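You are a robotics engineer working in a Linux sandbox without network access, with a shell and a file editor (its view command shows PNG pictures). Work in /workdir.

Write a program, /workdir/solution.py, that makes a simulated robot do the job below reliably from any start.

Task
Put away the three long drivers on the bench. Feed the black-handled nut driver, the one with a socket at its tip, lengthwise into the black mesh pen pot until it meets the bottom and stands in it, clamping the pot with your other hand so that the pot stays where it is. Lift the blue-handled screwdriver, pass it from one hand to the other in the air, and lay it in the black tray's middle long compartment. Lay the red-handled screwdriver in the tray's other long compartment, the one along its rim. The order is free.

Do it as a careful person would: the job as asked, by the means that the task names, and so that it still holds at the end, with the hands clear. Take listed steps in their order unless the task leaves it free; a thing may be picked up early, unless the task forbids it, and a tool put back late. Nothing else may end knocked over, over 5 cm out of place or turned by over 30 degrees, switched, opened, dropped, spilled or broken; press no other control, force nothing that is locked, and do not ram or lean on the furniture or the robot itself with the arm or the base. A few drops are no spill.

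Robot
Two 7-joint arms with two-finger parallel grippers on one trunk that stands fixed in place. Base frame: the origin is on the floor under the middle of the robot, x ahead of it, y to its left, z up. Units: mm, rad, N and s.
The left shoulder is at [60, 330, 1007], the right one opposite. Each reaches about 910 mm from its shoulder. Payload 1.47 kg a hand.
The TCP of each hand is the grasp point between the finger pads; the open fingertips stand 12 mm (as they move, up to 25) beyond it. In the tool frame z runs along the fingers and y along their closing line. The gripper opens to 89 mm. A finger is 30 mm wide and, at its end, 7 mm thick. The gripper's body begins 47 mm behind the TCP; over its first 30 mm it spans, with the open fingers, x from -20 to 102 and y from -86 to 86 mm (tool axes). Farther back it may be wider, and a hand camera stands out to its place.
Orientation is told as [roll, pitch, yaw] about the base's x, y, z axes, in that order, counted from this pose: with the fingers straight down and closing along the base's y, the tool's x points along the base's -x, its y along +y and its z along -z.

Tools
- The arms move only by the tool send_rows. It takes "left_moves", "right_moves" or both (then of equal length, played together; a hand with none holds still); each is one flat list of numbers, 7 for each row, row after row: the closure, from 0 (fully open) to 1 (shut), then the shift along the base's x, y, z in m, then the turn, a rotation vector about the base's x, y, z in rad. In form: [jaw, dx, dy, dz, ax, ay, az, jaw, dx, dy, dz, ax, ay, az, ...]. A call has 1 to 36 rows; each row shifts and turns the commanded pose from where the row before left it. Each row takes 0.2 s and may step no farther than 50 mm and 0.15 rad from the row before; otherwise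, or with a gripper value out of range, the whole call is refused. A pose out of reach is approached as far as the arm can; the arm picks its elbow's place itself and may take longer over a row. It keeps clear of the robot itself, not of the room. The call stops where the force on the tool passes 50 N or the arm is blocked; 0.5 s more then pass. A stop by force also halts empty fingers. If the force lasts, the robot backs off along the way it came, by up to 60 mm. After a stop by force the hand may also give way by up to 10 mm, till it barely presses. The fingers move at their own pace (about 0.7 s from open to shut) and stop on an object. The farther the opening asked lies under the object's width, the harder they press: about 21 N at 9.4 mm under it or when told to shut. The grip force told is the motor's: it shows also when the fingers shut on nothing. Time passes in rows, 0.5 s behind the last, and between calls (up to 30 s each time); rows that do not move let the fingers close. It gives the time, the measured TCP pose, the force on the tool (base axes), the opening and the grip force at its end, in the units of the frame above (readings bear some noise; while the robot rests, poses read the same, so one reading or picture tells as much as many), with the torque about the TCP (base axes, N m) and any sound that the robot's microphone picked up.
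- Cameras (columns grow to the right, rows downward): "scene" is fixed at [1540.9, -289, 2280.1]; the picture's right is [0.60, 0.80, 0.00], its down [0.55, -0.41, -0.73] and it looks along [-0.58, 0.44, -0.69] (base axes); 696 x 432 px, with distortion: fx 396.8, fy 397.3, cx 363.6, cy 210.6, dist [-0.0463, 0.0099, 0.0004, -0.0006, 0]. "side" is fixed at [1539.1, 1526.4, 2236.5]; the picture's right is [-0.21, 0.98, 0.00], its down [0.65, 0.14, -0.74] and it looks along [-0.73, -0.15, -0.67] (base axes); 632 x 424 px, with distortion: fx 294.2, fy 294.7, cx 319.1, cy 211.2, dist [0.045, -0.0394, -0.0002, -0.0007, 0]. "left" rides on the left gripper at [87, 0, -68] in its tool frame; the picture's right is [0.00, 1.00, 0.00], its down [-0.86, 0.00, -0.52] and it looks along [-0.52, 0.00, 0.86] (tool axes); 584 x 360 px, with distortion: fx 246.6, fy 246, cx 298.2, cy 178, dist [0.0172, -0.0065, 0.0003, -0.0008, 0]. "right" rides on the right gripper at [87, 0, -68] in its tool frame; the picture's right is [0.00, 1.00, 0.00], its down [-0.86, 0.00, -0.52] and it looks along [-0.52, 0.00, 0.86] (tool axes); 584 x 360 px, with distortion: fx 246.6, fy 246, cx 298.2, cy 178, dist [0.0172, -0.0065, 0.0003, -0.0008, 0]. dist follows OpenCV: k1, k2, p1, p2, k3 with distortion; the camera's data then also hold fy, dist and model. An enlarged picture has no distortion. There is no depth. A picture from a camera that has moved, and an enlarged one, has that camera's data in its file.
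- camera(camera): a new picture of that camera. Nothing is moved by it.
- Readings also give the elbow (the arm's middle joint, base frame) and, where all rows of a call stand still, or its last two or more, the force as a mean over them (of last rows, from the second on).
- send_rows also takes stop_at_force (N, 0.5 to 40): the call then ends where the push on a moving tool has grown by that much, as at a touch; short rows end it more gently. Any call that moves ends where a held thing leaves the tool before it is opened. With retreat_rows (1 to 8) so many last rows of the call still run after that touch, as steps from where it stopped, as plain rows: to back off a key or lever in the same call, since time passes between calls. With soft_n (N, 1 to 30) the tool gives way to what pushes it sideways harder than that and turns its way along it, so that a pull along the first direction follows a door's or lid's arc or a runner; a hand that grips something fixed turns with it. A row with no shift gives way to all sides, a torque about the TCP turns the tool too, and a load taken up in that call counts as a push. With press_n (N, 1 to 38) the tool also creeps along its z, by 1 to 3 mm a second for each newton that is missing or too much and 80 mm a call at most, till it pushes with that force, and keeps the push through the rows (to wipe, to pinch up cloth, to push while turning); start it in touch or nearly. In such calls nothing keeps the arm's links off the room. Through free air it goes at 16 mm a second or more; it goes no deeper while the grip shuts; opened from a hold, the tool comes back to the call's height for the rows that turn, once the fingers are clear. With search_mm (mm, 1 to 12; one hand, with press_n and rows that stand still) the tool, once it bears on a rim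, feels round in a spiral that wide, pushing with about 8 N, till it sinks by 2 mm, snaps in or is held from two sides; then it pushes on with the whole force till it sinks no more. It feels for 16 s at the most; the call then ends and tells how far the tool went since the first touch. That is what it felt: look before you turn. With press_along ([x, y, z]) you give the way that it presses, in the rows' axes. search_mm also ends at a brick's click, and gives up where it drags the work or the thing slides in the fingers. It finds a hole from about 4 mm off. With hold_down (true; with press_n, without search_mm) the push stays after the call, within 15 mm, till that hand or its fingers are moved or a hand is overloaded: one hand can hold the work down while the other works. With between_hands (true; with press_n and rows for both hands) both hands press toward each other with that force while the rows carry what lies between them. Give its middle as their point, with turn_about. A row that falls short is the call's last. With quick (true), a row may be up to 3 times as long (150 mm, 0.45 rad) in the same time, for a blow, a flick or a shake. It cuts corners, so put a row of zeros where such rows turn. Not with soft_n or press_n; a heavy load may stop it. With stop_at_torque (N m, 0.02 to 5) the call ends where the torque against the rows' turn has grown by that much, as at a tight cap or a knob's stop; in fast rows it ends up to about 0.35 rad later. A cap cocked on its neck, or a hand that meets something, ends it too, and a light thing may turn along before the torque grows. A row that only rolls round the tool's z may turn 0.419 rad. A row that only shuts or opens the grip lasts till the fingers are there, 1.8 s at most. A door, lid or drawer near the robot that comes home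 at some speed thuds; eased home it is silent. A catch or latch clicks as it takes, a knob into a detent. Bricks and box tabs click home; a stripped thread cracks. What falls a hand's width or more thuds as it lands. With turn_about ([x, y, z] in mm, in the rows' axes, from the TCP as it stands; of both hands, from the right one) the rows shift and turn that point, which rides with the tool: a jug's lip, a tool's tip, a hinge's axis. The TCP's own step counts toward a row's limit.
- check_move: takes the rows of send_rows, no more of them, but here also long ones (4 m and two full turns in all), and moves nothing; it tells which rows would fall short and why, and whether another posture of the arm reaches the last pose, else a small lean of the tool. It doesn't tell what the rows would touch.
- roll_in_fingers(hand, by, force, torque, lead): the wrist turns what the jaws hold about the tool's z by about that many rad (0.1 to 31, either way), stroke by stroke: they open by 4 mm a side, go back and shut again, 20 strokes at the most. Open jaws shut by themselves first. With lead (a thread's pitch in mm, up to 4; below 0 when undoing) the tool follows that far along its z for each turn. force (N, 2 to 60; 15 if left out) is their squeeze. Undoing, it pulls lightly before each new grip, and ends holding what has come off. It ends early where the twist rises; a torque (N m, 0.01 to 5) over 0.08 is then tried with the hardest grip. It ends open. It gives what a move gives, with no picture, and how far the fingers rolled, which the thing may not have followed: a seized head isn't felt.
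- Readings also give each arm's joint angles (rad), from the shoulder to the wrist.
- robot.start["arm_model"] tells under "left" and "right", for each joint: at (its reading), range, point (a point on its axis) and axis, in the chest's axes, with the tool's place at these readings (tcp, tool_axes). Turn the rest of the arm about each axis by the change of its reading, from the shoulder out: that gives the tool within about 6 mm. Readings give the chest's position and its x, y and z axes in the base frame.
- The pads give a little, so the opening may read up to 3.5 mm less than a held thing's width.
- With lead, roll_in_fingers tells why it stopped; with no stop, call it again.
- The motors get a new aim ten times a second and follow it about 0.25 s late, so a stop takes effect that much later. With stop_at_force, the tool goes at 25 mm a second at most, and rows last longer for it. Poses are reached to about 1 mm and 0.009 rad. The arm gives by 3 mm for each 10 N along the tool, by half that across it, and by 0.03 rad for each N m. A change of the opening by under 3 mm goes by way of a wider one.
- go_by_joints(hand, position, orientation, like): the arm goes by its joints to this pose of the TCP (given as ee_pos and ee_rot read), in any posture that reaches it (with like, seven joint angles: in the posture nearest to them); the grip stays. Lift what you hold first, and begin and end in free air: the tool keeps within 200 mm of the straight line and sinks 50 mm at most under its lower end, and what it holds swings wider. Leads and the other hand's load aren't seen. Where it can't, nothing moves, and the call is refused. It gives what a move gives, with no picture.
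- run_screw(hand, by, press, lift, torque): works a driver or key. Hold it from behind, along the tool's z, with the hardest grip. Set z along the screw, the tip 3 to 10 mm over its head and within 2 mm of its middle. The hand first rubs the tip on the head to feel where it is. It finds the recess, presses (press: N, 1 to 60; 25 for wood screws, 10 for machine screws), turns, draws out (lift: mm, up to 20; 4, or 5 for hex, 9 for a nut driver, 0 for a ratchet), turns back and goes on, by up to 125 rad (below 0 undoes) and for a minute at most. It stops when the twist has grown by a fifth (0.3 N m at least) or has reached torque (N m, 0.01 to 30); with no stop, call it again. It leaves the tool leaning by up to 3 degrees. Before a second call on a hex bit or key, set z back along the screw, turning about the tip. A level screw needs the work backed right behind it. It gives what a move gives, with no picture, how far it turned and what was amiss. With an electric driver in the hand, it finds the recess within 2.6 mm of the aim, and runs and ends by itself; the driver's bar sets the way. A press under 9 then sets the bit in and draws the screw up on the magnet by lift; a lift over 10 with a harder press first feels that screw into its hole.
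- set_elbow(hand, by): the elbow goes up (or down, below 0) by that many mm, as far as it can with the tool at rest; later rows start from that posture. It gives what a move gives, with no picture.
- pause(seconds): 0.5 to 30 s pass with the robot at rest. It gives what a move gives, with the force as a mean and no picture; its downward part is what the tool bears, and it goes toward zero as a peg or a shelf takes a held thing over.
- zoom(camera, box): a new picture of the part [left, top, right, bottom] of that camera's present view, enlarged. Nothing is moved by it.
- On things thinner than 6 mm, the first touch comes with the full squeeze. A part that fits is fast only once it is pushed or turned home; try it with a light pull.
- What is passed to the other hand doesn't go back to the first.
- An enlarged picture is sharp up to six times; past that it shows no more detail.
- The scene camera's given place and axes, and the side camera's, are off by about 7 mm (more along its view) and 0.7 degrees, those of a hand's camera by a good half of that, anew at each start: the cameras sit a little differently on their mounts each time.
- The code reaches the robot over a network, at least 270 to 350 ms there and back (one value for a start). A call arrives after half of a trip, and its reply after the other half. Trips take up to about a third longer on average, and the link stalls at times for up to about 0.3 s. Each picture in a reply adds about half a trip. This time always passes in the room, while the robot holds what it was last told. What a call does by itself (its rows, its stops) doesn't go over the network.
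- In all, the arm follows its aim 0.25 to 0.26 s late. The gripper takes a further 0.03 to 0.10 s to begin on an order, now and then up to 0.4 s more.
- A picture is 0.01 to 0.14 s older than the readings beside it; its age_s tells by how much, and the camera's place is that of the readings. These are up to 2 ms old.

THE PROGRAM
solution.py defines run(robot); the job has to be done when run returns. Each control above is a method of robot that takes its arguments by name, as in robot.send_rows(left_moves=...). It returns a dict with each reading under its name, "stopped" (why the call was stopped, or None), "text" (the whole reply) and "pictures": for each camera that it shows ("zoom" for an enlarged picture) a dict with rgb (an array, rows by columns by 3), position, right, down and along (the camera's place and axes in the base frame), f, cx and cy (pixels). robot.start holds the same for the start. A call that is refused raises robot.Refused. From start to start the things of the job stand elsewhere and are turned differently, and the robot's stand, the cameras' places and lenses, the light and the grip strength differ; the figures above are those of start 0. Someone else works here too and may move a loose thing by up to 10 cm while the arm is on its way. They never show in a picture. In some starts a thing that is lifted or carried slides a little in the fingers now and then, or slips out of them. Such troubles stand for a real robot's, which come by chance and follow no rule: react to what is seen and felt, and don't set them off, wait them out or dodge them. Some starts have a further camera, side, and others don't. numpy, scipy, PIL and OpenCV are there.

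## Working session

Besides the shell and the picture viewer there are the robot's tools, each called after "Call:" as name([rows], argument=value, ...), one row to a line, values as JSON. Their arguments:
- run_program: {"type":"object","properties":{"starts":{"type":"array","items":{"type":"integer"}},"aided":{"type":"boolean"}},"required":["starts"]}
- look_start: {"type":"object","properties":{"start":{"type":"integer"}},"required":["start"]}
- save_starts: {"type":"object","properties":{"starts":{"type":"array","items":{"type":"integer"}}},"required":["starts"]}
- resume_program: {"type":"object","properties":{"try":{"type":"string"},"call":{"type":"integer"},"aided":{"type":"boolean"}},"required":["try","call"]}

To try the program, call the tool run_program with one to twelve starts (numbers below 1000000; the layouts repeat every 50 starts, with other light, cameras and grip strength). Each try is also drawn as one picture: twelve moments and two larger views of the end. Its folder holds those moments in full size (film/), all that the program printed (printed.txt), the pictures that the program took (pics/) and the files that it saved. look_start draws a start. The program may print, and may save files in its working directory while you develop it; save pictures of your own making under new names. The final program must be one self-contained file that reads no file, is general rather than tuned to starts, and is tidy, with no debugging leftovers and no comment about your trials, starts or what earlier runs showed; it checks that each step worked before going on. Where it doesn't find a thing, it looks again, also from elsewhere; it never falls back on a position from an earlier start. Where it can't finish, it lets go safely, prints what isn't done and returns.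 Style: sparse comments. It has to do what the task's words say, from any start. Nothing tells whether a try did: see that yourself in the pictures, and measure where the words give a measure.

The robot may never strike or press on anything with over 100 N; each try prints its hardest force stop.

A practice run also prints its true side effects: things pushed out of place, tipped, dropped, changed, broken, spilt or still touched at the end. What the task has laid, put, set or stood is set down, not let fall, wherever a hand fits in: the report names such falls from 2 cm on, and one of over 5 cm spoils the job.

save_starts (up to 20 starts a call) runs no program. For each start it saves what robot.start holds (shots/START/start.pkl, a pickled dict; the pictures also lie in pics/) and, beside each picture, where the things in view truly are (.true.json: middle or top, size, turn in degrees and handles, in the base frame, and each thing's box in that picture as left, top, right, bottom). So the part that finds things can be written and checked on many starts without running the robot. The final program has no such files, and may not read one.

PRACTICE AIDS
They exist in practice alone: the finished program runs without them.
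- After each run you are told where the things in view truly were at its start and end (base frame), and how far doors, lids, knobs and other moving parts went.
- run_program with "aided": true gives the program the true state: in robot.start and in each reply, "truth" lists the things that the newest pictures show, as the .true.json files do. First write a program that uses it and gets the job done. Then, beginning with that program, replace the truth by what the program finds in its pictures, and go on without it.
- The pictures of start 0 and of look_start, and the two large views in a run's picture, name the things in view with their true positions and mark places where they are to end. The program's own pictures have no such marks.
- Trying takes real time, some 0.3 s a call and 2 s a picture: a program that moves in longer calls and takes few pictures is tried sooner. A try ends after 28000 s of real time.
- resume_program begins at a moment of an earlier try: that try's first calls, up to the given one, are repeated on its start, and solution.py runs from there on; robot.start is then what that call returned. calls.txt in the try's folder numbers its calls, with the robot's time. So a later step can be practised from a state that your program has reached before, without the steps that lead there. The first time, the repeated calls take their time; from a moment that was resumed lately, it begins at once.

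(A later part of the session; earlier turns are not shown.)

Call:
run_program(starts=[1106,1107,1108,1109,1110,1111,1112,1113,1114,1115,1116,1117])

```text
start 1106: the program ran to its end; ended at 253 s after 111 calls; force stops 0; side effects: none; picture: runs/045_start1106/film.png
truly, at the start (base frame, mm): pen pot middle [554.0, -153.0, 799.0], turned 93.0 degrees; nut driver middle [569.0, 91.0, 765.0], turned -95.0 degrees; instrument stand middle [74.0, 2120.0, 1025.0], turned 0.0 degrees; flat screwdriver middle [441.0, 304.0, 765.0], turned -103.0 degrees; tool tray top [500.0, -366.0, 754.0], turned 0.0 degrees; cross screwdriver middle [448.0, -4.0, 765.0], turned -55.0 degrees; tool tray top [500.0, -293.0, 754.0], turned 0.0 degrees; tool tray middle [500.0, -370.0, 767.0], turned 0.0 degrees
truly, at the end (base frame, mm): pen pot middle [554.0, -153.0, 799.0], turned 93.0 degrees; nut driver middle [547.0, -114.0, 867.0], turned -79.0 degrees; instrument stand middle [74.0, 2120.0, 1025.0], turned 0.0 degrees; flat screwdriver middle [499.0, -364.0, 761.0], turned 0.0 degrees; tool tray top [500.0, -366.0, 754.0], turned 0.0 degrees; cross screwdriver middle [501.0, -294.0, 769.0], turned -180.0 degrees; tool tray top [500.0, -293.0, 754.0], turned 0.0 degrees; tool tray middle [500.0, -370.0, 767.0], turned 0.0 degrees; spare rectifier board middle [700.0, -478.0, 770.0], turned 12.0 degrees; sponge middle [710.0, -580.0, 766.0]; aa battery middle [661.0, 334.0, 757.0], turned 40.0 degrees; worn eraser middle [699.0, -400.0, 755.0], turned 40.0 degrees; wide capacitor middle [680.0, -340.0, 763.0], turned -10.0 degrees
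truly, parts that move: green multimeter dial turns from -90 (shut) to 90 (open) degrees: -90 at the start, -90 to -90 on the way, -90 at the end

start 1107: the program ran to its end; ended at 251 s after 110 calls; force stops 0; side effects: none; picture: runs/045_start1107/film.png
truly, at the start (base frame, mm): pen pot middle [506.0, -73.0, 799.0], turned -155.0 degrees; nut driver middle [567.0, 297.0, 765.0], turned 103.0 degrees; instrument stand middle [74.0, 2170.0, 1025.0], turned 0.0 degrees; flat screwdriver middle [485.0, 110.0, 765.0], turned -89.0 degrees; tool tray top [500.0, -316.0, 754.0], turned 0.0 degrees; cross screwdriver middle [389.0, 71.0, 765.0], turned 82.0 degrees; tool tray top [500.0, -243.0, 754.0], turned 0.0 degrees
truly, at the end (base frame, mm): pen pot middle [506.0, -73.0, 799.0], turned -155.0 degrees; nut driver middle [500.0, -34.0, 867.0], turned -83.0 degrees; instrument stand middle [74.0, 2170.0, 1025.0], turned 0.0 degrees; flat screwdriver middle [499.0, -315.0, 761.0], turned 0.0 degrees; tool tray top [500.0, -315.0, 754.0], turned 0.0 degrees; cross screwdriver middle [498.0, -241.0, 769.0], turned -179.0 degrees; tool tray top [500.0, -242.0, 754.0], turned 0.0 degrees; tool tray middle [500.0, -319.0, 767.0], turned 0.0 degrees; aa battery middle [661.0, 384.0, 757.0], turned 40.0 degrees; spare rectifier board middle [700.0, -428.0, 770.0], turned 12.0 degrees; sponge middle [710.0, -530.0, 766.0]
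truly, parts that move: green multimeter dial turns from -90 (shut) to 90 (open) degrees: -90 at the start, -90 to -90 on the way, -90 at the end

start 1108: the program ran to its end; ended at 266 s after 117 calls; force stops 0; side effects: none; picture: runs/045_start1108/film.png
truly, at the start (base frame, mm): pen pot middle [562.0, 64.0, 799.0], turned 80.0 degrees; nut driver middle [580.0, 270.0, 765.0], turned 90.0 degrees; instrument stand middle [74.0, 2220.0, 1025.0], turned 0.0 degrees; flat screwdriver middle [488.0, 506.0, 765.0], turned -78.0 degrees; tool tray top [500.0, -266.0, 754.0], turned 0.0 degrees; cross screwdriver middle [436.0, 6.0, 765.0], turned 69.0 degrees; tool tray top [500.0, -193.0, 754.0], turned 0.0 degrees; block battery middle [660.0, 125.0, 774.0], turned 30.0 degrees; red test prod middle [692.0, 179.0, 756.0], turned 9.0 degrees; tool tray middle [500.0, -270.0, 767.0], turned 0.0 degrees; 10 ohm cement resistor middle [670.0, 10.0, 755.0], turned 65.0 degrees; black test prod middle [692.0, 350.0, 756.0], turned -5.0 degrees
truly, at the end (base frame, mm): pen pot middle [562.0, 64.0, 799.0], turned 80.0 degrees; nut driver middle [554.0, 102.0, 868.0], turned -90.0 degrees; instrument stand middle [74.0, 2220.0, 1025.0], turned 0.0 degrees; flat screwdriver middle [500.0, -266.0, 761.0], turned 0.0 degrees; tool tray top [500.0, -266.0, 754.0], turned 0.0 degrees; cross screwdriver middle [501.0, -192.0, 769.0], turned -179.0 degrees; tool tray top [500.0, -193.0, 754.0], turned 0.0 degrees; tool tray middle [500.0, -270.0, 767.0], turned 0.0 degrees; aa battery middle [661.0, 434.0, 757.0], turned 40.0 degrees; sponge middle [710.0, -480.0, 766.0]; spare rectifier board middle [700.0, -378.0, 770.0], turned 12.0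 degrees
truly, parts that move: green multimeter dial turns from -90 (shut) to 90 (open) degrees: -90 at the start, -90 to -90 on the way, -90 at the end

start 1109: the program ran to its end; ended at 262 s after 114 calls; force stops 0; side effects: none; picture: runs/045_start1109/film.png
truly, at the start (base frame, mm): pen pot middle [512.0, 48.0, 799.0], turned -7.0 degrees; nut driver middle [472.0, 318.0, 765.0], turned 3.0 degrees; instrument stand middle [74.0, 2220.0, 1025.0], turned 0.0 degrees; flat screwdriver middle [450.0, 475.0, 765.0], turned -170.0 degrees; tool tray top [500.0, -266.0, 754.0], turned 0.0 degrees; cross screwdriver middle [406.0, 121.0, 765.0], turned 105.0 degrees; tool tray top [500.0, -193.0, 754.0], turned 0.0 degrees; tool tray middle [500.0, -270.0, 767.0], turned 0.0 degrees
truly, at the end (base frame, mm): pen pot middle [512.0, 48.0, 799.0], turned -7.0 degrees; nut driver middle [507.0, 86.0, 868.0], turned -82.0 degrees; instrument stand middle [74.0, 2220.0, 1025.0], turned 0.0 degrees; flat screwdriver middle [500.0, -267.0, 761.0], turned 0.0 degrees; tool tray top [500.0, -266.0, 754.0], turned 0.0 degrees; cross screwdriver middle [500.0, -192.0, 769.0], turned -180.0 degrees; tool tray top [500.0, -193.0, 754.0], turned 0.0 degrees; tool tray middle [500.0, -270.0, 767.0], turned 0.0 degrees; aa battery middle [661.0, 434.0, 757.0], turned 40.0 degrees; sponge middle [710.0, -480.0, 766.0]; spare rectifier board middle [700.0, -378.0, 770.0], turned 12.0 degrees
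truly, parts that move: green multimeter dial turns from -90 (shut) to 90 (open) degrees: -90 at the start, -90 to -90 on the way, -90 at the end

start 1110: the program ran to its end; ended at 235 s after 110 calls; force stops 0; side effects: none; picture: runs/045_start1110/film.png
truly, at the start (base frame, mm): pen pot middle [528.0, 16.0, 799.0], turned -104.0 degrees; nut driver middle [578.0, 289.0, 765.0], turned -78.0 degrees; instrument stand middle [74.0, 2170.0, 1025.0], turned 0.0 degrees; flat screwdriver middle [416.0, 327.0, 765.0], turned -65.0 degrees; tool tray top [500.0, -316.0, 754.0], turned 0.0 degrees; cross screwdriver middle [431.0, 61.0, 765.0], turned -99.0 degrees; tool tray top [500.0, -243.0, 754.0], turned 0.0 degrees; block battery middle [660.0, 75.0, 774.0], turned 30.0 degrees; red test prod middle [692.0, 129.0, 756.0], turned 9.0 degrees; black test prod middle [692.0, 300.0, 756.0], turned -5.0 degrees; tool tray middle [500.0, -320.0, 767.0], turned 0.0 degrees; aa battery middle [661.0, 384.0, 757.0], turned 40.0 degrees
truly, at the end (base frame, mm): pen pot middle [528.0, 16.0, 799.0], turned -104.0 degrees; nut driver middle [522.0, 55.0, 867.0], turned -80.0 degrees; instrument stand middle [74.0, 2170.0, 1025.0], turned 0.0 degrees; flat screwdriver middle [500.0, -313.0, 761.0], turned 0.0 degrees; tool tray top [500.0, -315.0, 754.0], turned 0.0 degrees; cross screwdriver middle [499.0, -241.0, 769.0], turned -180.0 degrees; tool tray top [500.0, -242.0, 754.0], turned 0.0 degrees; tool tray middle [500.0, -319.0, 767.0], turned 0.0 degrees; aa battery middle [661.0, 384.0, 757.0], turned 40.0 degrees; spare rectifier board middle [700.0, -428.0, 770.0], turned 12.0 degrees; sponge middle [710.0, -530.0, 766.0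]
truly, parts that move: green multimeter dial turns from -90 (shut) to 90 (open) degrees: -90 at the start, -90 to -90 on the way, -90 at the end

start 1111: the program ran to its end; ended at 429 s after 199 calls; force stops 0; side effects: none; picture: runs/045_start1111/film.png
truly, at the start (base frame, mm): pen pot middle [479.0, 29.0, 799.0], turned 65.0 degrees; nut driver middle [530.0, 220.0, 765.0], turned 90.0 degrees; instrument stand middle [24.0, 2170.0, 1025.0], turned 0.0 degrees; flat screwdriver middle [335.0, 342.0, 765.0], turned 92.0 degrees; tool tray top [450.0, -316.0, 754.0], turned 0.0 degrees; cross screwdriver middle [392.0, 0.0, 765.0], turned 91.0 degrees; tool tray top [450.0, -243.0, 754.0], turned 0.0 degrees; tool tray middle [450.0, -320.0, 767.0], turned 0.0 degrees; bolt middle [600.0, -240.0, 759.0], turned 96.0 degrees; bolt middle [615.0, -165.0, 759.0], turned 25.0 degrees; wide capacitor middle [630.0, -290.0, 763.0], turned -10.0 degrees; tall capacitor middle [608.0, -110.0, 765.0], turned -90.0 degrees; block battery middle [610.0, 75.0, 774.0], turned 30.0 degrees; worn eraser middle [649.0, -350.0, 755.0], turned 40.0 degrees; slim capacitor middle [685.0, -140.0, 762.0], turned -50.0 degrees; 10 ohm cement resistor middle [620.0, -40.0, 755.0], turned 65.0 degrees
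truly, at the end (base frame, mm): pen pot middle [479.0, 29.0, 799.0], turned 65.0 degrees; nut driver middle [479.0, 68.0, 868.0], turned -90.0 degrees; instrument stand middle [24.0, 2170.0, 1025.0], turned 0.0 degrees; flat screwdriver middle [451.0, -305.0, 761.0], turned -176.0 degrees; tool tray top [450.0, -307.0, 754.0], turned 3.0 degrees; cross screwdriver middle [449.0, -238.0, 769.0], turned -180.0 degrees; tool tray top [446.0, -234.0, 754.0], turned 3.0 degrees; tool tray middle [451.0, -310.0, 767.0], turned 3.0 degrees; aa battery middle [611.0, 384.0, 757.0], turned 40.0 degrees; sponge middle [660.0, -530.0, 766.0]; spare rectifier board middle [650.0, -428.0, 770.0], turned 12.0 degrees; worn eraser middle [649.0, -350.0, 755.0], turned 40.0 degrees; pliers middle [710.0, 447.0, 758.0], turned -8.0 degrees; aa battery middle [671.0, 356.0, 757.0], turned -20.0 degrees; wide capacitor middle [630.0, -290.0, 763.0], turned -10.0 degrees
truly, parts that move: green multimeter dial turns from -90 (shut) to 90 (open) degrees: -90 at the start, -90 to -90 on the way, -90 at the end
Setback: the red screwdriver has slipped out of the right hand.
Setback: the red screwdriver is not where it was.
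Setback: the red screwdriver is not where it was.
Setback: the fingers met something over the red screwdriver.
Setback: the fingers met something over the red screwdriver.
Setback: the red screwdriver is not where it was.

start 1112: the program ran to its end; ended at 244 s after 110 calls; force stops 0; side effects: none; picture: runs/045_start1112/film.png
truly, at the start (base frame, mm): pen pot middle [512.0, -90.0, 799.0], turned 10.0 degrees; nut driver middle [580.0, 170.0, 765.0], turned 90.0 degrees; instrument stand middle [74.0, 2120.0, 1025.0], turned 0.0 degrees; flat screwdriver middle [465.0, 385.0, 765.0], turned -152.0 degrees; tool tray top [500.0, -366.0, 754.0], turned 0.0 degrees; cross screwdriver middle [409.0, 114.0, 765.0], turned 88.0 degrees; tool tray top [500.0, -293.0, 754.0], turned 0.0 degrees; tool tray middle [500.0, -370.0, 767.0], turned 0.0 degrees; bolt middle [650.0, -290.0, 759.0], turned 96.0 degrees; wide capacitor middle [680.0, -340.0, 763.0], turned -10.0 degrees; bolt middle [665.0, -215.0, 759.0], turned 25.0 degrees; tall capacitor middle [658.0, -160.0, 765.0], turned -90.0 degrees; worn eraser middle [699.0, -400.0, 755.0], turned 40.0 degrees; spare rectifier board middle [700.0, -478.0, 770.0], turned 12.0 degrees; block battery middle [660.0, 25.0, 774.0], turned 30.0 degrees; slim capacitor middle [735.0, -190.0, 762.0], turned -50.0 degrees
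truly, at the end (base frame, mm): pen pot middle [514.0, -89.0, 799.0], turned 10.0 degrees; nut driver middle [510.0, -50.0, 867.0], turned -100.0 degrees; instrument stand middle [74.0, 2120.0, 1025.0], turned 0.0 degrees; flat screwdriver middle [500.0, -367.0, 761.0], turned 0.0 degrees; tool tray top [500.0, -366.0, 754.0], turned 0.0 degrees; cross screwdriver middle [497.0, -294.0, 769.0], turned -180.0 degrees; tool tray top [500.0, -293.0, 754.0], turned 0.0 degrees; tool tray middle [500.0, -370.0, 767.0], turned 0.0 degrees; spare rectifier board middle [700.0, -478.0, 770.0], turned 12.0 degrees; sponge middle [710.0, -580.0, 766.0]; aa battery middle [661.0, 334.0, 757.0], turned 40.0 degrees; worn eraser middle [699.0, -400.0, 755.0], turned 40.0 degrees
truly, parts that move: green multimeter dial turns from -90 (shut) to 90 (open) degrees: -90 at the start, -90 to -90 on the way, -90 at the end

start 1113: the program ran to its end; ended at 301 s after 139 calls; force stops 0; side effects: none; picture: runs/045_start1113/film.png
truly, at the start (base frame, mm): pen pot middle [548.0, -130.0, 799.0], turned 70.0 degrees; nut driver middle [594.0, 118.0, 765.0], turned 89.0 degrees; instrument stand middle [74.0, 2120.0, 1025.0], turned 0.0 degrees; flat screwdriver middle [443.0, 226.0, 765.0], turned 17.0 degrees; tool tray top [500.0, -366.0, 754.0], turned 0.0 degrees; cross screwdriver middle [387.0, -88.0, 765.0], turned -90.0 degrees; tool tray top [500.0, -293.0, 754.0], turned 0.0 degrees; block battery middle [660.0, 25.0, 774.0], turned 30.0 degrees; tool tray middle [500.0, -370.0, 767.0], turned 0.0 degrees
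truly, at the end (base frame, mm): pen pot middle [548.0, -130.0, 799.0], turned 70.0 degrees; nut driver middle [541.0, -91.0, 867.0], turned -77.0 degrees; instrument stand middle [74.0, 2120.0, 1025.0], turned 0.0 degrees; flat screwdriver middle [500.0, -366.0, 761.0], turned -1.0 degrees; tool tray top [500.0, -366.0, 754.0], turned 0.0 degrees; cross screwdriver middle [497.0, -293.0, 769.0], turned -179.0 degrees; tool tray top [500.0, -293.0, 754.0], turned 0.0 degrees; tool tray middle [500.0, -370.0, 767.0], turned 0.0 degrees; spare rectifier board middle [700.0, -478.0, 770.0], turned 12.0 degrees; sponge middle [710.0, -580.0, 766.0]; aa battery middle [661.0, 334.0, 757.0], turned 40.0 degrees; worn eraser middle [699.0, -400.0, 755.0], turned 40.0 degrees
truly, parts that move: green multimeter dial turns from -90 (shut) to 90 (open) degrees: -90 at the start, -90 to -90 on the way, -90 at the end
Setback: the blue screwdriver has slipped out of the left hand.
Setback: the nut driver has slipped out of the left hand.

start 1114: the program ran to its end; ended at 247 s after 111 calls; force stops 0; side effects: none; picture: runs/045_start1114/film.png
truly, at the start (base frame, mm): pen pot middle [512.0, -40.0, 799.0], turned 50.0 degrees; nut driver middle [580.0, 270.0, 765.0], turned 90.0 degrees; instrument stand middle [74.0, 2220.0, 1025.0], turned 0.0 degrees; flat screwdriver middle [397.0, 361.0, 765.0], turned 80.0 degrees; tool tray top [500.0, -266.0, 754.0], turned 0.0 degrees; cross screwdriver middle [397.0, 12.0, 765.0], turned -81.0 degrees; tool tray top [500.0, -193.0, 754.0], turned 0.0 degrees; tool tray middle [500.0, -270.0, 767.0], turned 0.0 degrees; block battery middle [660.0, 125.0, 774.0], turned 30.0 degrees;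 bolt middle [650.0, -190.0, 759.0], turned 96.0 degrees; wide capacitor middle [680.0, -240.0, 763.0], turned -10.0 degrees; bolt middle [665.0, -115.0, 759.0], turned 25.0 degrees
truly, at the end (base frame, mm): pen pot middle [513.0, -40.0, 799.0], turned 49.0 degrees; nut driver middle [506.0, -1.0, 868.0], turned -80.0 degrees; instrument stand middle [74.0, 2220.0, 1025.0], turned 0.0 degrees; flat screwdriver middle [498.0, -267.0, 761.0], turned -2.0 degrees; tool tray top [500.0, -266.0, 754.0], turned 0.0 degrees; cross screwdriver middle [499.0, -192.0, 769.0], turned -179.0 degrees; tool tray top [500.0, -193.0, 754.0], turned 0.0 degrees; tool tray middle [500.0, -270.0, 767.0], turned 0.0 degrees; aa battery middle [661.0, 434.0, 757.0], turned 40.0 degrees; sponge middle [710.0, -480.0, 766.0]; spare rectifier board middle [700.0, -378.0, 770.0], turned 12.0 degrees
truly, parts that move: green multimeter dial turns from -90 (shut) to 90 (open) degrees: -90 at the start, -90 to -90 on the way, -90 at the end

start 1115: the program ran to its end; ended at 244 s after 111 calls; force stops 0; side effects: none; picture: runs/045_start1115/film.png
truly, at the start (base frame, mm): pen pot middle [546.0, 66.0, 799.0], turned -62.0 degrees; nut driver middle [580.0, 270.0, 765.0], turned 90.0 degrees; instrument stand middle [74.0, 2220.0, 1025.0], turned 0.0 degrees; flat screwdriver middle [498.0, 346.0, 765.0], turned -98.0 degrees; tool tray top [500.0, -266.0, 754.0], turned 0.0 degrees; cross screwdriver middle [392.0, 168.0, 765.0], turned -85.0 degrees; tool tray top [500.0, -193.0, 754.0], turned 0.0 degrees; tool tray middle [500.0, -270.0, 767.0], turned 0.0 degrees
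truly, at the end (base frame, mm): pen pot middle [547.0, 66.0, 799.0], turned -62.0 degrees; nut driver middle [539.0, 105.0, 867.0], turned -86.0 degrees; instrument stand middle [74.0, 2220.0, 1025.0], turned 0.0 degrees; flat screwdriver middle [498.0, -265.0, 761.0], turned 0.0 degrees; tool tray top [500.0, -265.0, 754.0], turned 0.0 degrees; cross screwdriver middle [500.0, -191.0, 769.0], turned -179.0 degrees; tool tray top [500.0, -192.0, 754.0], turned 0.0 degrees; tool tray middle [500.0, -269.0, 767.0], turned 0.0 degrees; aa battery middle [661.0, 434.0, 757.0], turned 40.0 degrees; sponge middle [710.0, -480.0, 766.0]; spare rectifier board middle [700.0, -378.0, 770.0], turned 12.0 degrees
truly, parts that move: green multimeter dial turns from -90 (shut) to 90 (open) degrees: -90 at the start, -90 to -90 on the way, -90 at the end

start 1116: the program ran to its end; ended at 237 s after 111 calls; force stops 0; side effects: none; picture: runs/045_start1116/film.png
truly, at the start (base frame, mm): pen pot middle [543.0, -23.0, 799.0], turned -84.0 degrees; nut driver middle [580.0, 270.0, 765.0], turned 90.0 degrees; instrument stand middle [74.0, 2220.0, 1025.0], turned 0.0 degrees; flat screwdriver middle [493.0, 499.0, 765.0], turned 26.0 degrees; tool tray top [500.0, -266.0, 754.0], turned 0.0 degrees; cross screwdriver middle [407.0, 61.0, 765.0], turned 79.0 degrees; tool tray top [500.0, -193.0, 754.0], turned 0.0 degrees; tool tray middle [500.0, -270.0, 767.0], turned 0.0 degrees; bolt middle [650.0, -190.0, 759.0], turned 96.0 degrees; wide capacitor middle [680.0, -240.0, 763.0], turned -10.0 degrees
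truly, at the end (base frame, mm): pen pot middle [543.0, -23.0, 799.0], turned -84.0 degrees; nut driver middle [542.0, 16.0, 868.0], turned -109.0 degrees; instrument stand middle [74.0, 2220.0, 1025.0], turned 0.0 degrees; flat screwdriver middle [500.0, -265.0, 761.0], turned 0.0 degrees; tool tray top [500.0, -265.0, 754.0], turned 0.0 degrees; cross screwdriver middle [498.0, -191.0, 769.0], turned -180.0 degrees; tool tray top [500.0, -192.0, 754.0], turned 0.0 degrees; tool tray middle [500.0, -269.0, 767.0], turned 0.0 degrees; aa battery middle [661.0, 434.0, 757.0], turned 40.0 degrees; sponge middle [710.0, -480.0, 766.0]; spare rectifier board middle [700.0, -378.0, 770.0], turned 12.0 degrees
truly, parts that move: green multimeter dial turns from -90 (shut) to 90 (open) degrees: -90 at the start, -90 to -90 on the way, -90 at the end

start 1117: the program ran to its end; ended at 276 s after 131 calls; force stops 0; side effects: none; picture: runs/045_start1117/film.png
truly, at the start (base frame, mm): pen pot middle [425.0, -123.0, 799.0], turned 79.0 degrees; nut driver middle [580.0, 190.0, 765.0], turned -80.0 degrees; instrument stand middle [74.0, 2120.0, 1025.0], turned 0.0 degrees; flat screwdriver middle [511.0, 116.0, 765.0], turned 90.0 degrees; tool tray top [500.0, -366.0, 754.0], turned 0.0 degrees; cross screwdriver middle [408.0, 38.0, 765.0], turned 71.0 degrees; tool tray top [500.0, -293.0, 754.0], turned 0.0 degrees; tool tray middle [500.0, -370.0, 767.0], turned 0.0 degrees; block battery middle [660.0, 25.0, 774.0], turned 30.0 degrees
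truly, at the end (base frame, mm): pen pot middle [424.0, -123.0, 799.0], turned 79.0 degrees; nut driver middle [431.0, -84.0, 867.0], turned -115.0 degrees; instrument stand middle [74.0, 2120.0, 1025.0], turned 0.0 degrees; flat screwdriver middle [500.0, -368.0, 761.0], turned 0.0 degrees; tool tray top [501.0, -367.0, 754.0], turned 0.0 degrees; cross screwdriver middle [498.0, -293.0, 769.0], turned 1.0 degrees; tool tray top [501.0, -294.0, 754.0], turned 0.0 degrees; tool tray middle [501.0, -371.0, 767.0], turned 0.0 degrees; spare rectifier board middle [700.0, -478.0, 770.0], turned 12.0 degrees; sponge middle [710.0, -580.0, 766.0]; aa battery middle [661.0, 334.0, 757.0], turned 40.0 degrees; worn eraser middle [699.0, -400.0, 755.0], turned 40.0 degrees
truly, parts that move: green multimeter dial turns from -90 (shut) to 90 (open) degrees: -90 at the start, -90 to -90 on the way, -90 at the end
Setback: the tray is not where it was.
```

```bash
cd /workdir && cat t_end.py && python t_end.py 045
```

```text
import glob,sys,cv2,numpy as np
rows=[]
runs=sorted(glob.glob(f'runs/{sys.argv[1]}_*'))
for run in runs:
    ps=[p for p in sorted(glob.glob(run+'/pics/*.png')) if 'left' in p or 'right' in p]
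    ims=[]
    for p in ps[-2:]:
        im=cv2.imread(p); im=cv2.resize(im[10:310,90:510],(330,236),interpolation=cv2.INTER_AREA)
        cv2.putText(im,run.split('start')[1],(4,16),0,0.55,(0,0,255),2); ims.append(im)
    rows.append(np.hstack(ims))
while len(rows)%2: rows.append(rows[0]*0)
cv2.imwrite('v/end.png',np.vstack([np.hstack(rows[i:i+2]) for i in range(0,len(rows),2)]))
```

View /workdir/v/end.png

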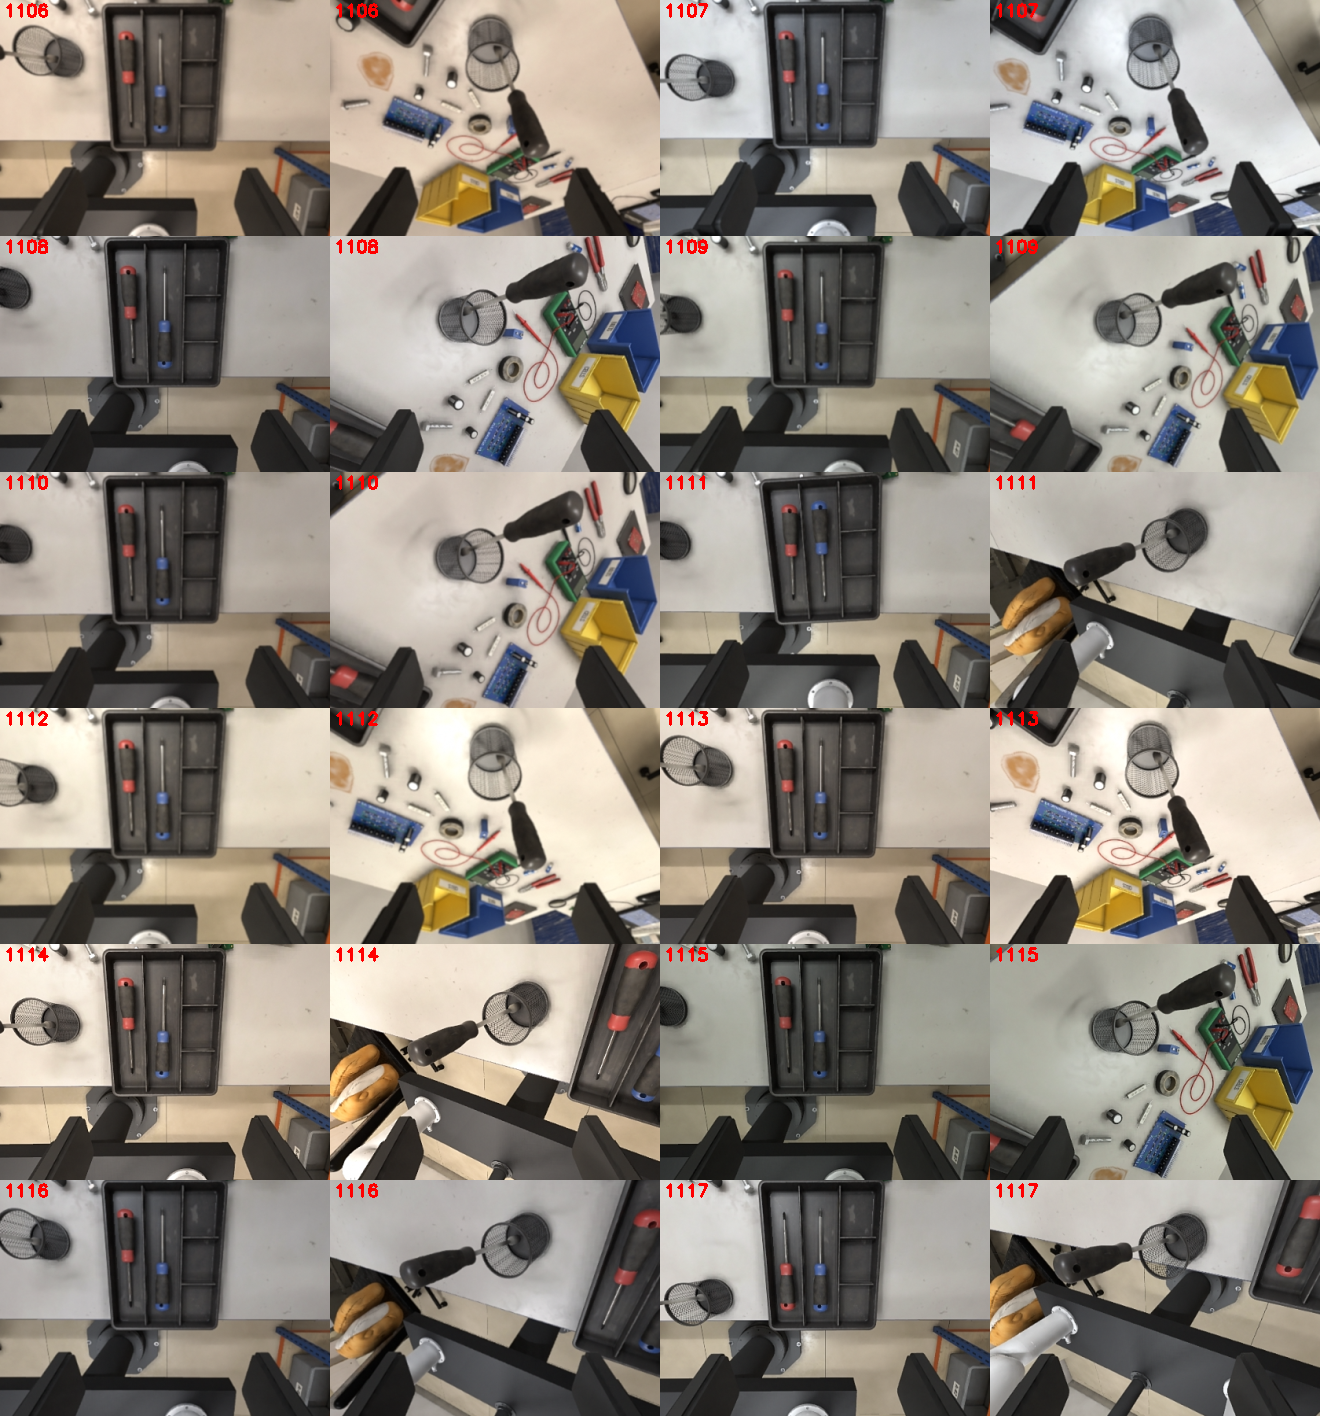

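View /workdir/runs/045_start1111/film.png

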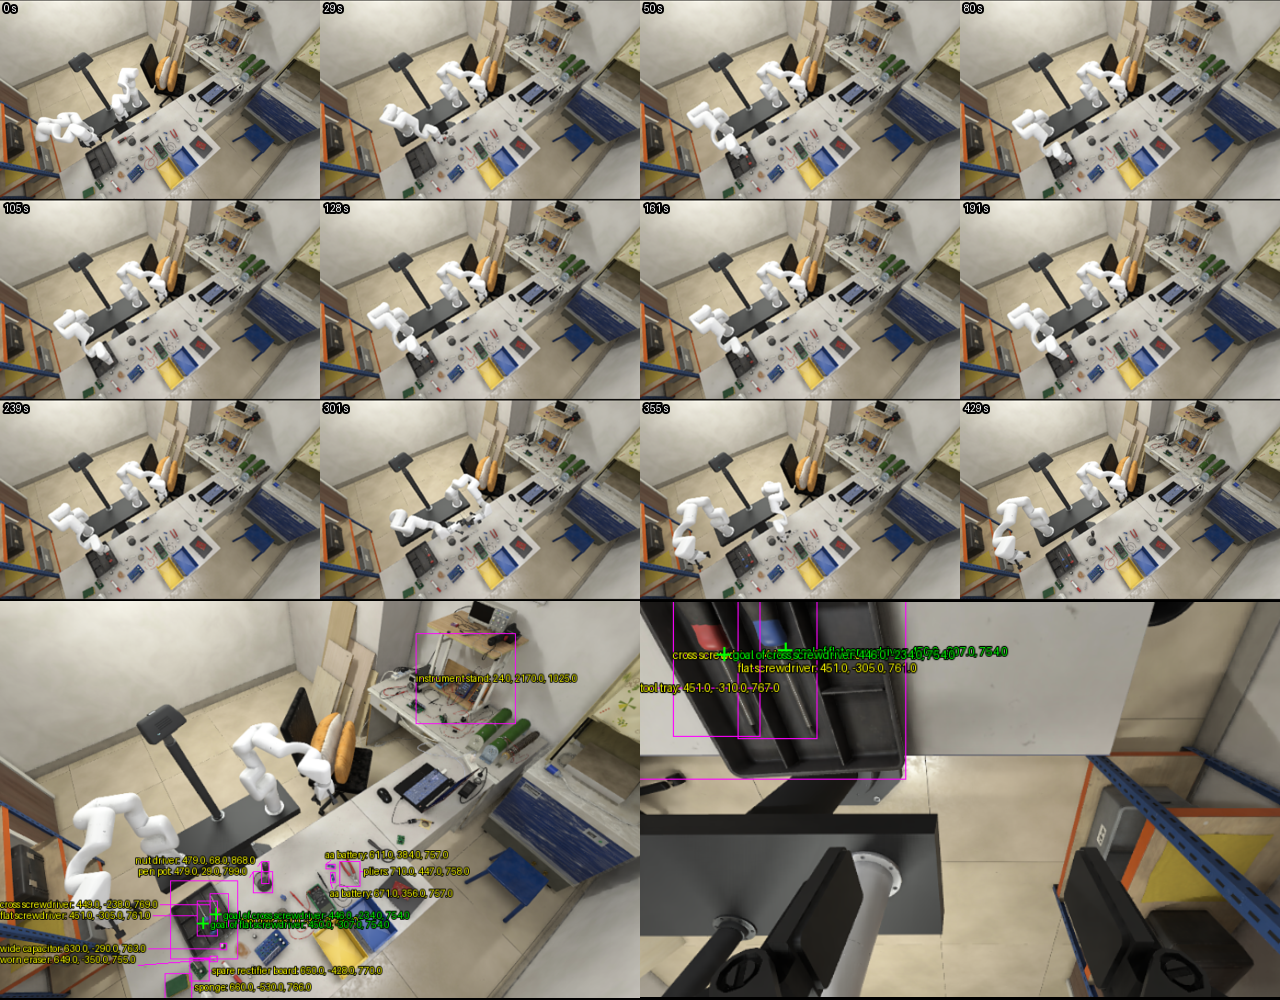

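```bash
cd /workdir && cat t_m.py; ls runs/045_start1111/pics | grep png | tr '\n' ' '; echo; sed -n 1,115p runs/045_start1111/calls.txt | cut -c1-110
```

```text
import cv2,numpy as np,sys,glob
r=glob.glob(f'runs/{sys.argv[1]}*')[0]+'/pics/'
ims=[]
for n in sys.argv[2:]:
    im=cv2.imread(glob.glob(r+n+'_*.png')[0]); im=cv2.resize(im,(467,288),interpolation=cv2.INTER_AREA); cv2.putText(im,n,(4,16),0,0.55,(0,0,255),2); ims.append(im)
while len(ims)%3: ims.append(ims[0]*0)
cv2.imwrite('v/m.png',np.vstack([np.hstack(ims[i:i+3]) for i in range(0,len(ims),3)]))
000_left.png 000_right.png 000_scene.png 000_side.png 002_left.png 005_right.png 010_right.png 013_right.png 021_right.png 023_right.png 030_right.png 034_right.png 037_right.png 050_right.png 063_right.png 067_right.png 069_right.png 075_right.png 080_left.png 084_left.png 089_right.png 091_right.png 097_right.png 102_left.png 106_left.png 118_right.png 121_right.png 124_right.png 132_right.png 134_right.png 136_right.png 146_right.png 150_left.png 152_left.png 159_left.png 165_left.png 166_right.png 168_left.png 169_right.png 176_right.png 179_right.png 181_right.png 190_right.png 194_left.png 196_left.png 202_left.png 206_right.png 208_right.png 214_left.png 216_left.png 228_right.png 232_right.png 234_right.png 237_right.png 
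1 4.3 s go_by_joints
2 4.7 s camera
3 8.9 s go_by_joints
4 9.2 s camera
5 15.7 s go_by_joints
6 18.1 s go_by_joints
7 20.2 s send_rows
8 20.5 s camera
9 23.1 s send_rows
10 23.5 s camera
11 27.4 s send_rows
12 29.2 s send_rows
13 31.2 s send_rows
14 37.5 s send_rows
15 39.9 s send_rows
16 40.2 s camera
17 41.9 s go_by_joints
18 42.2 s camera
19 44.8 s send_rows
20 47.7 s send_rows
21 49.9 s send_rows
22 54.5 s go_by_joints
23 54.9 s camera
24 57.4 s go_by_joints
25 59.5 s send_rows
26 59.8 s camera
27 62.9 s send_rows
28 63.2 s camera
29 67.4 s send_rows
30 73.9 s send_rows
31 75.3 s send_rows
32 77.1 s send_rows
33 78.5 s send_rows
34 80.4 s send_rows
35 83.2 s send_rows
36 85.2 s send_rows
37 87.0 s go_by_joints
38 87.3 s camera
39 90.9 s go_by_joints
40 93.1 s send_rows
41 95.9 s send_rows
42 99.3 s send_rows
43 105.3 s send_rows
44 108.6 s send_rows
45 111.2 s send_rows
46 114.1 s go_by_joints
47 114.4 s camera
48 117.0 s go_by_joints
49 119.0 s send_rows
50 119.3 s camera
51 122.0 s send_rows
52 122.3 s camera
53 125.0 s send_rows
54 127.8 s send_rows
55 129.8 s send_rows
56 131.7 s go_by_joints
57 132.0 s camera
58 135.0 s go_by_joints
59 137.4 s send_rows
60 140.0 s go_by_joints
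61 140.3 s camera
62 143.0 s send_rows
63 144.8 s go_by_joints
64 145.2 s camera
65 149.6 s go_by_joints
66 152.0 s go_by_joints
67 154.2 s send_rows
68 154.6 s camera
69 157.5 s send_rows
70 157.9 s camera
71 160.6 s send_rows
72 163.4 s send_rows
73 165.6 s send_rows
74 168.0 s go_by_joints
75 168.4 s camera
76 170.9 s go_by_joints
77 173.2 s send_rows
78 175.8 s go_by_joints
79 176.1 s camera
80 178.1 s send_rows
81 180.6 s go_by_joints
82 181.0 s camera
83 185.5 s go_by_joints
84 188.4 s go_by_joints
85 190.7 s send_rows
86 193.5 s send_rows
87 196.4 s send_rows
88 199.3 s send_rows
89 203.3 s send_rows
90 205.7 s send_rows
91 208.7 s go_by_joints
92 209.0 s camera
93 211.6 s go_by_joints
94 213.9 s send_rows
95 214.2 s camera
96 217.2 s send_rows
97 217.5 s camera
98 221.9 s send_rows
99 224.1 s send_rows
100 225.6 s send_rows
101 227.4 s send_rows
102 229.4 s send_rows
103 231.8 s send_rows
104 232.2 s camera
105 233.8 s go_by_joints
106 234.1 s camera
107 236.8 s send_rows
108 237.2 s camera
109 238.8 s send_rows
110 242.4 s send_rows
111 244.2 s send_rows
112 247.5 s send_rows
113 249.7 s send_rows
114 251.3 s send_rows
115 253.1 s go_by_joints
```

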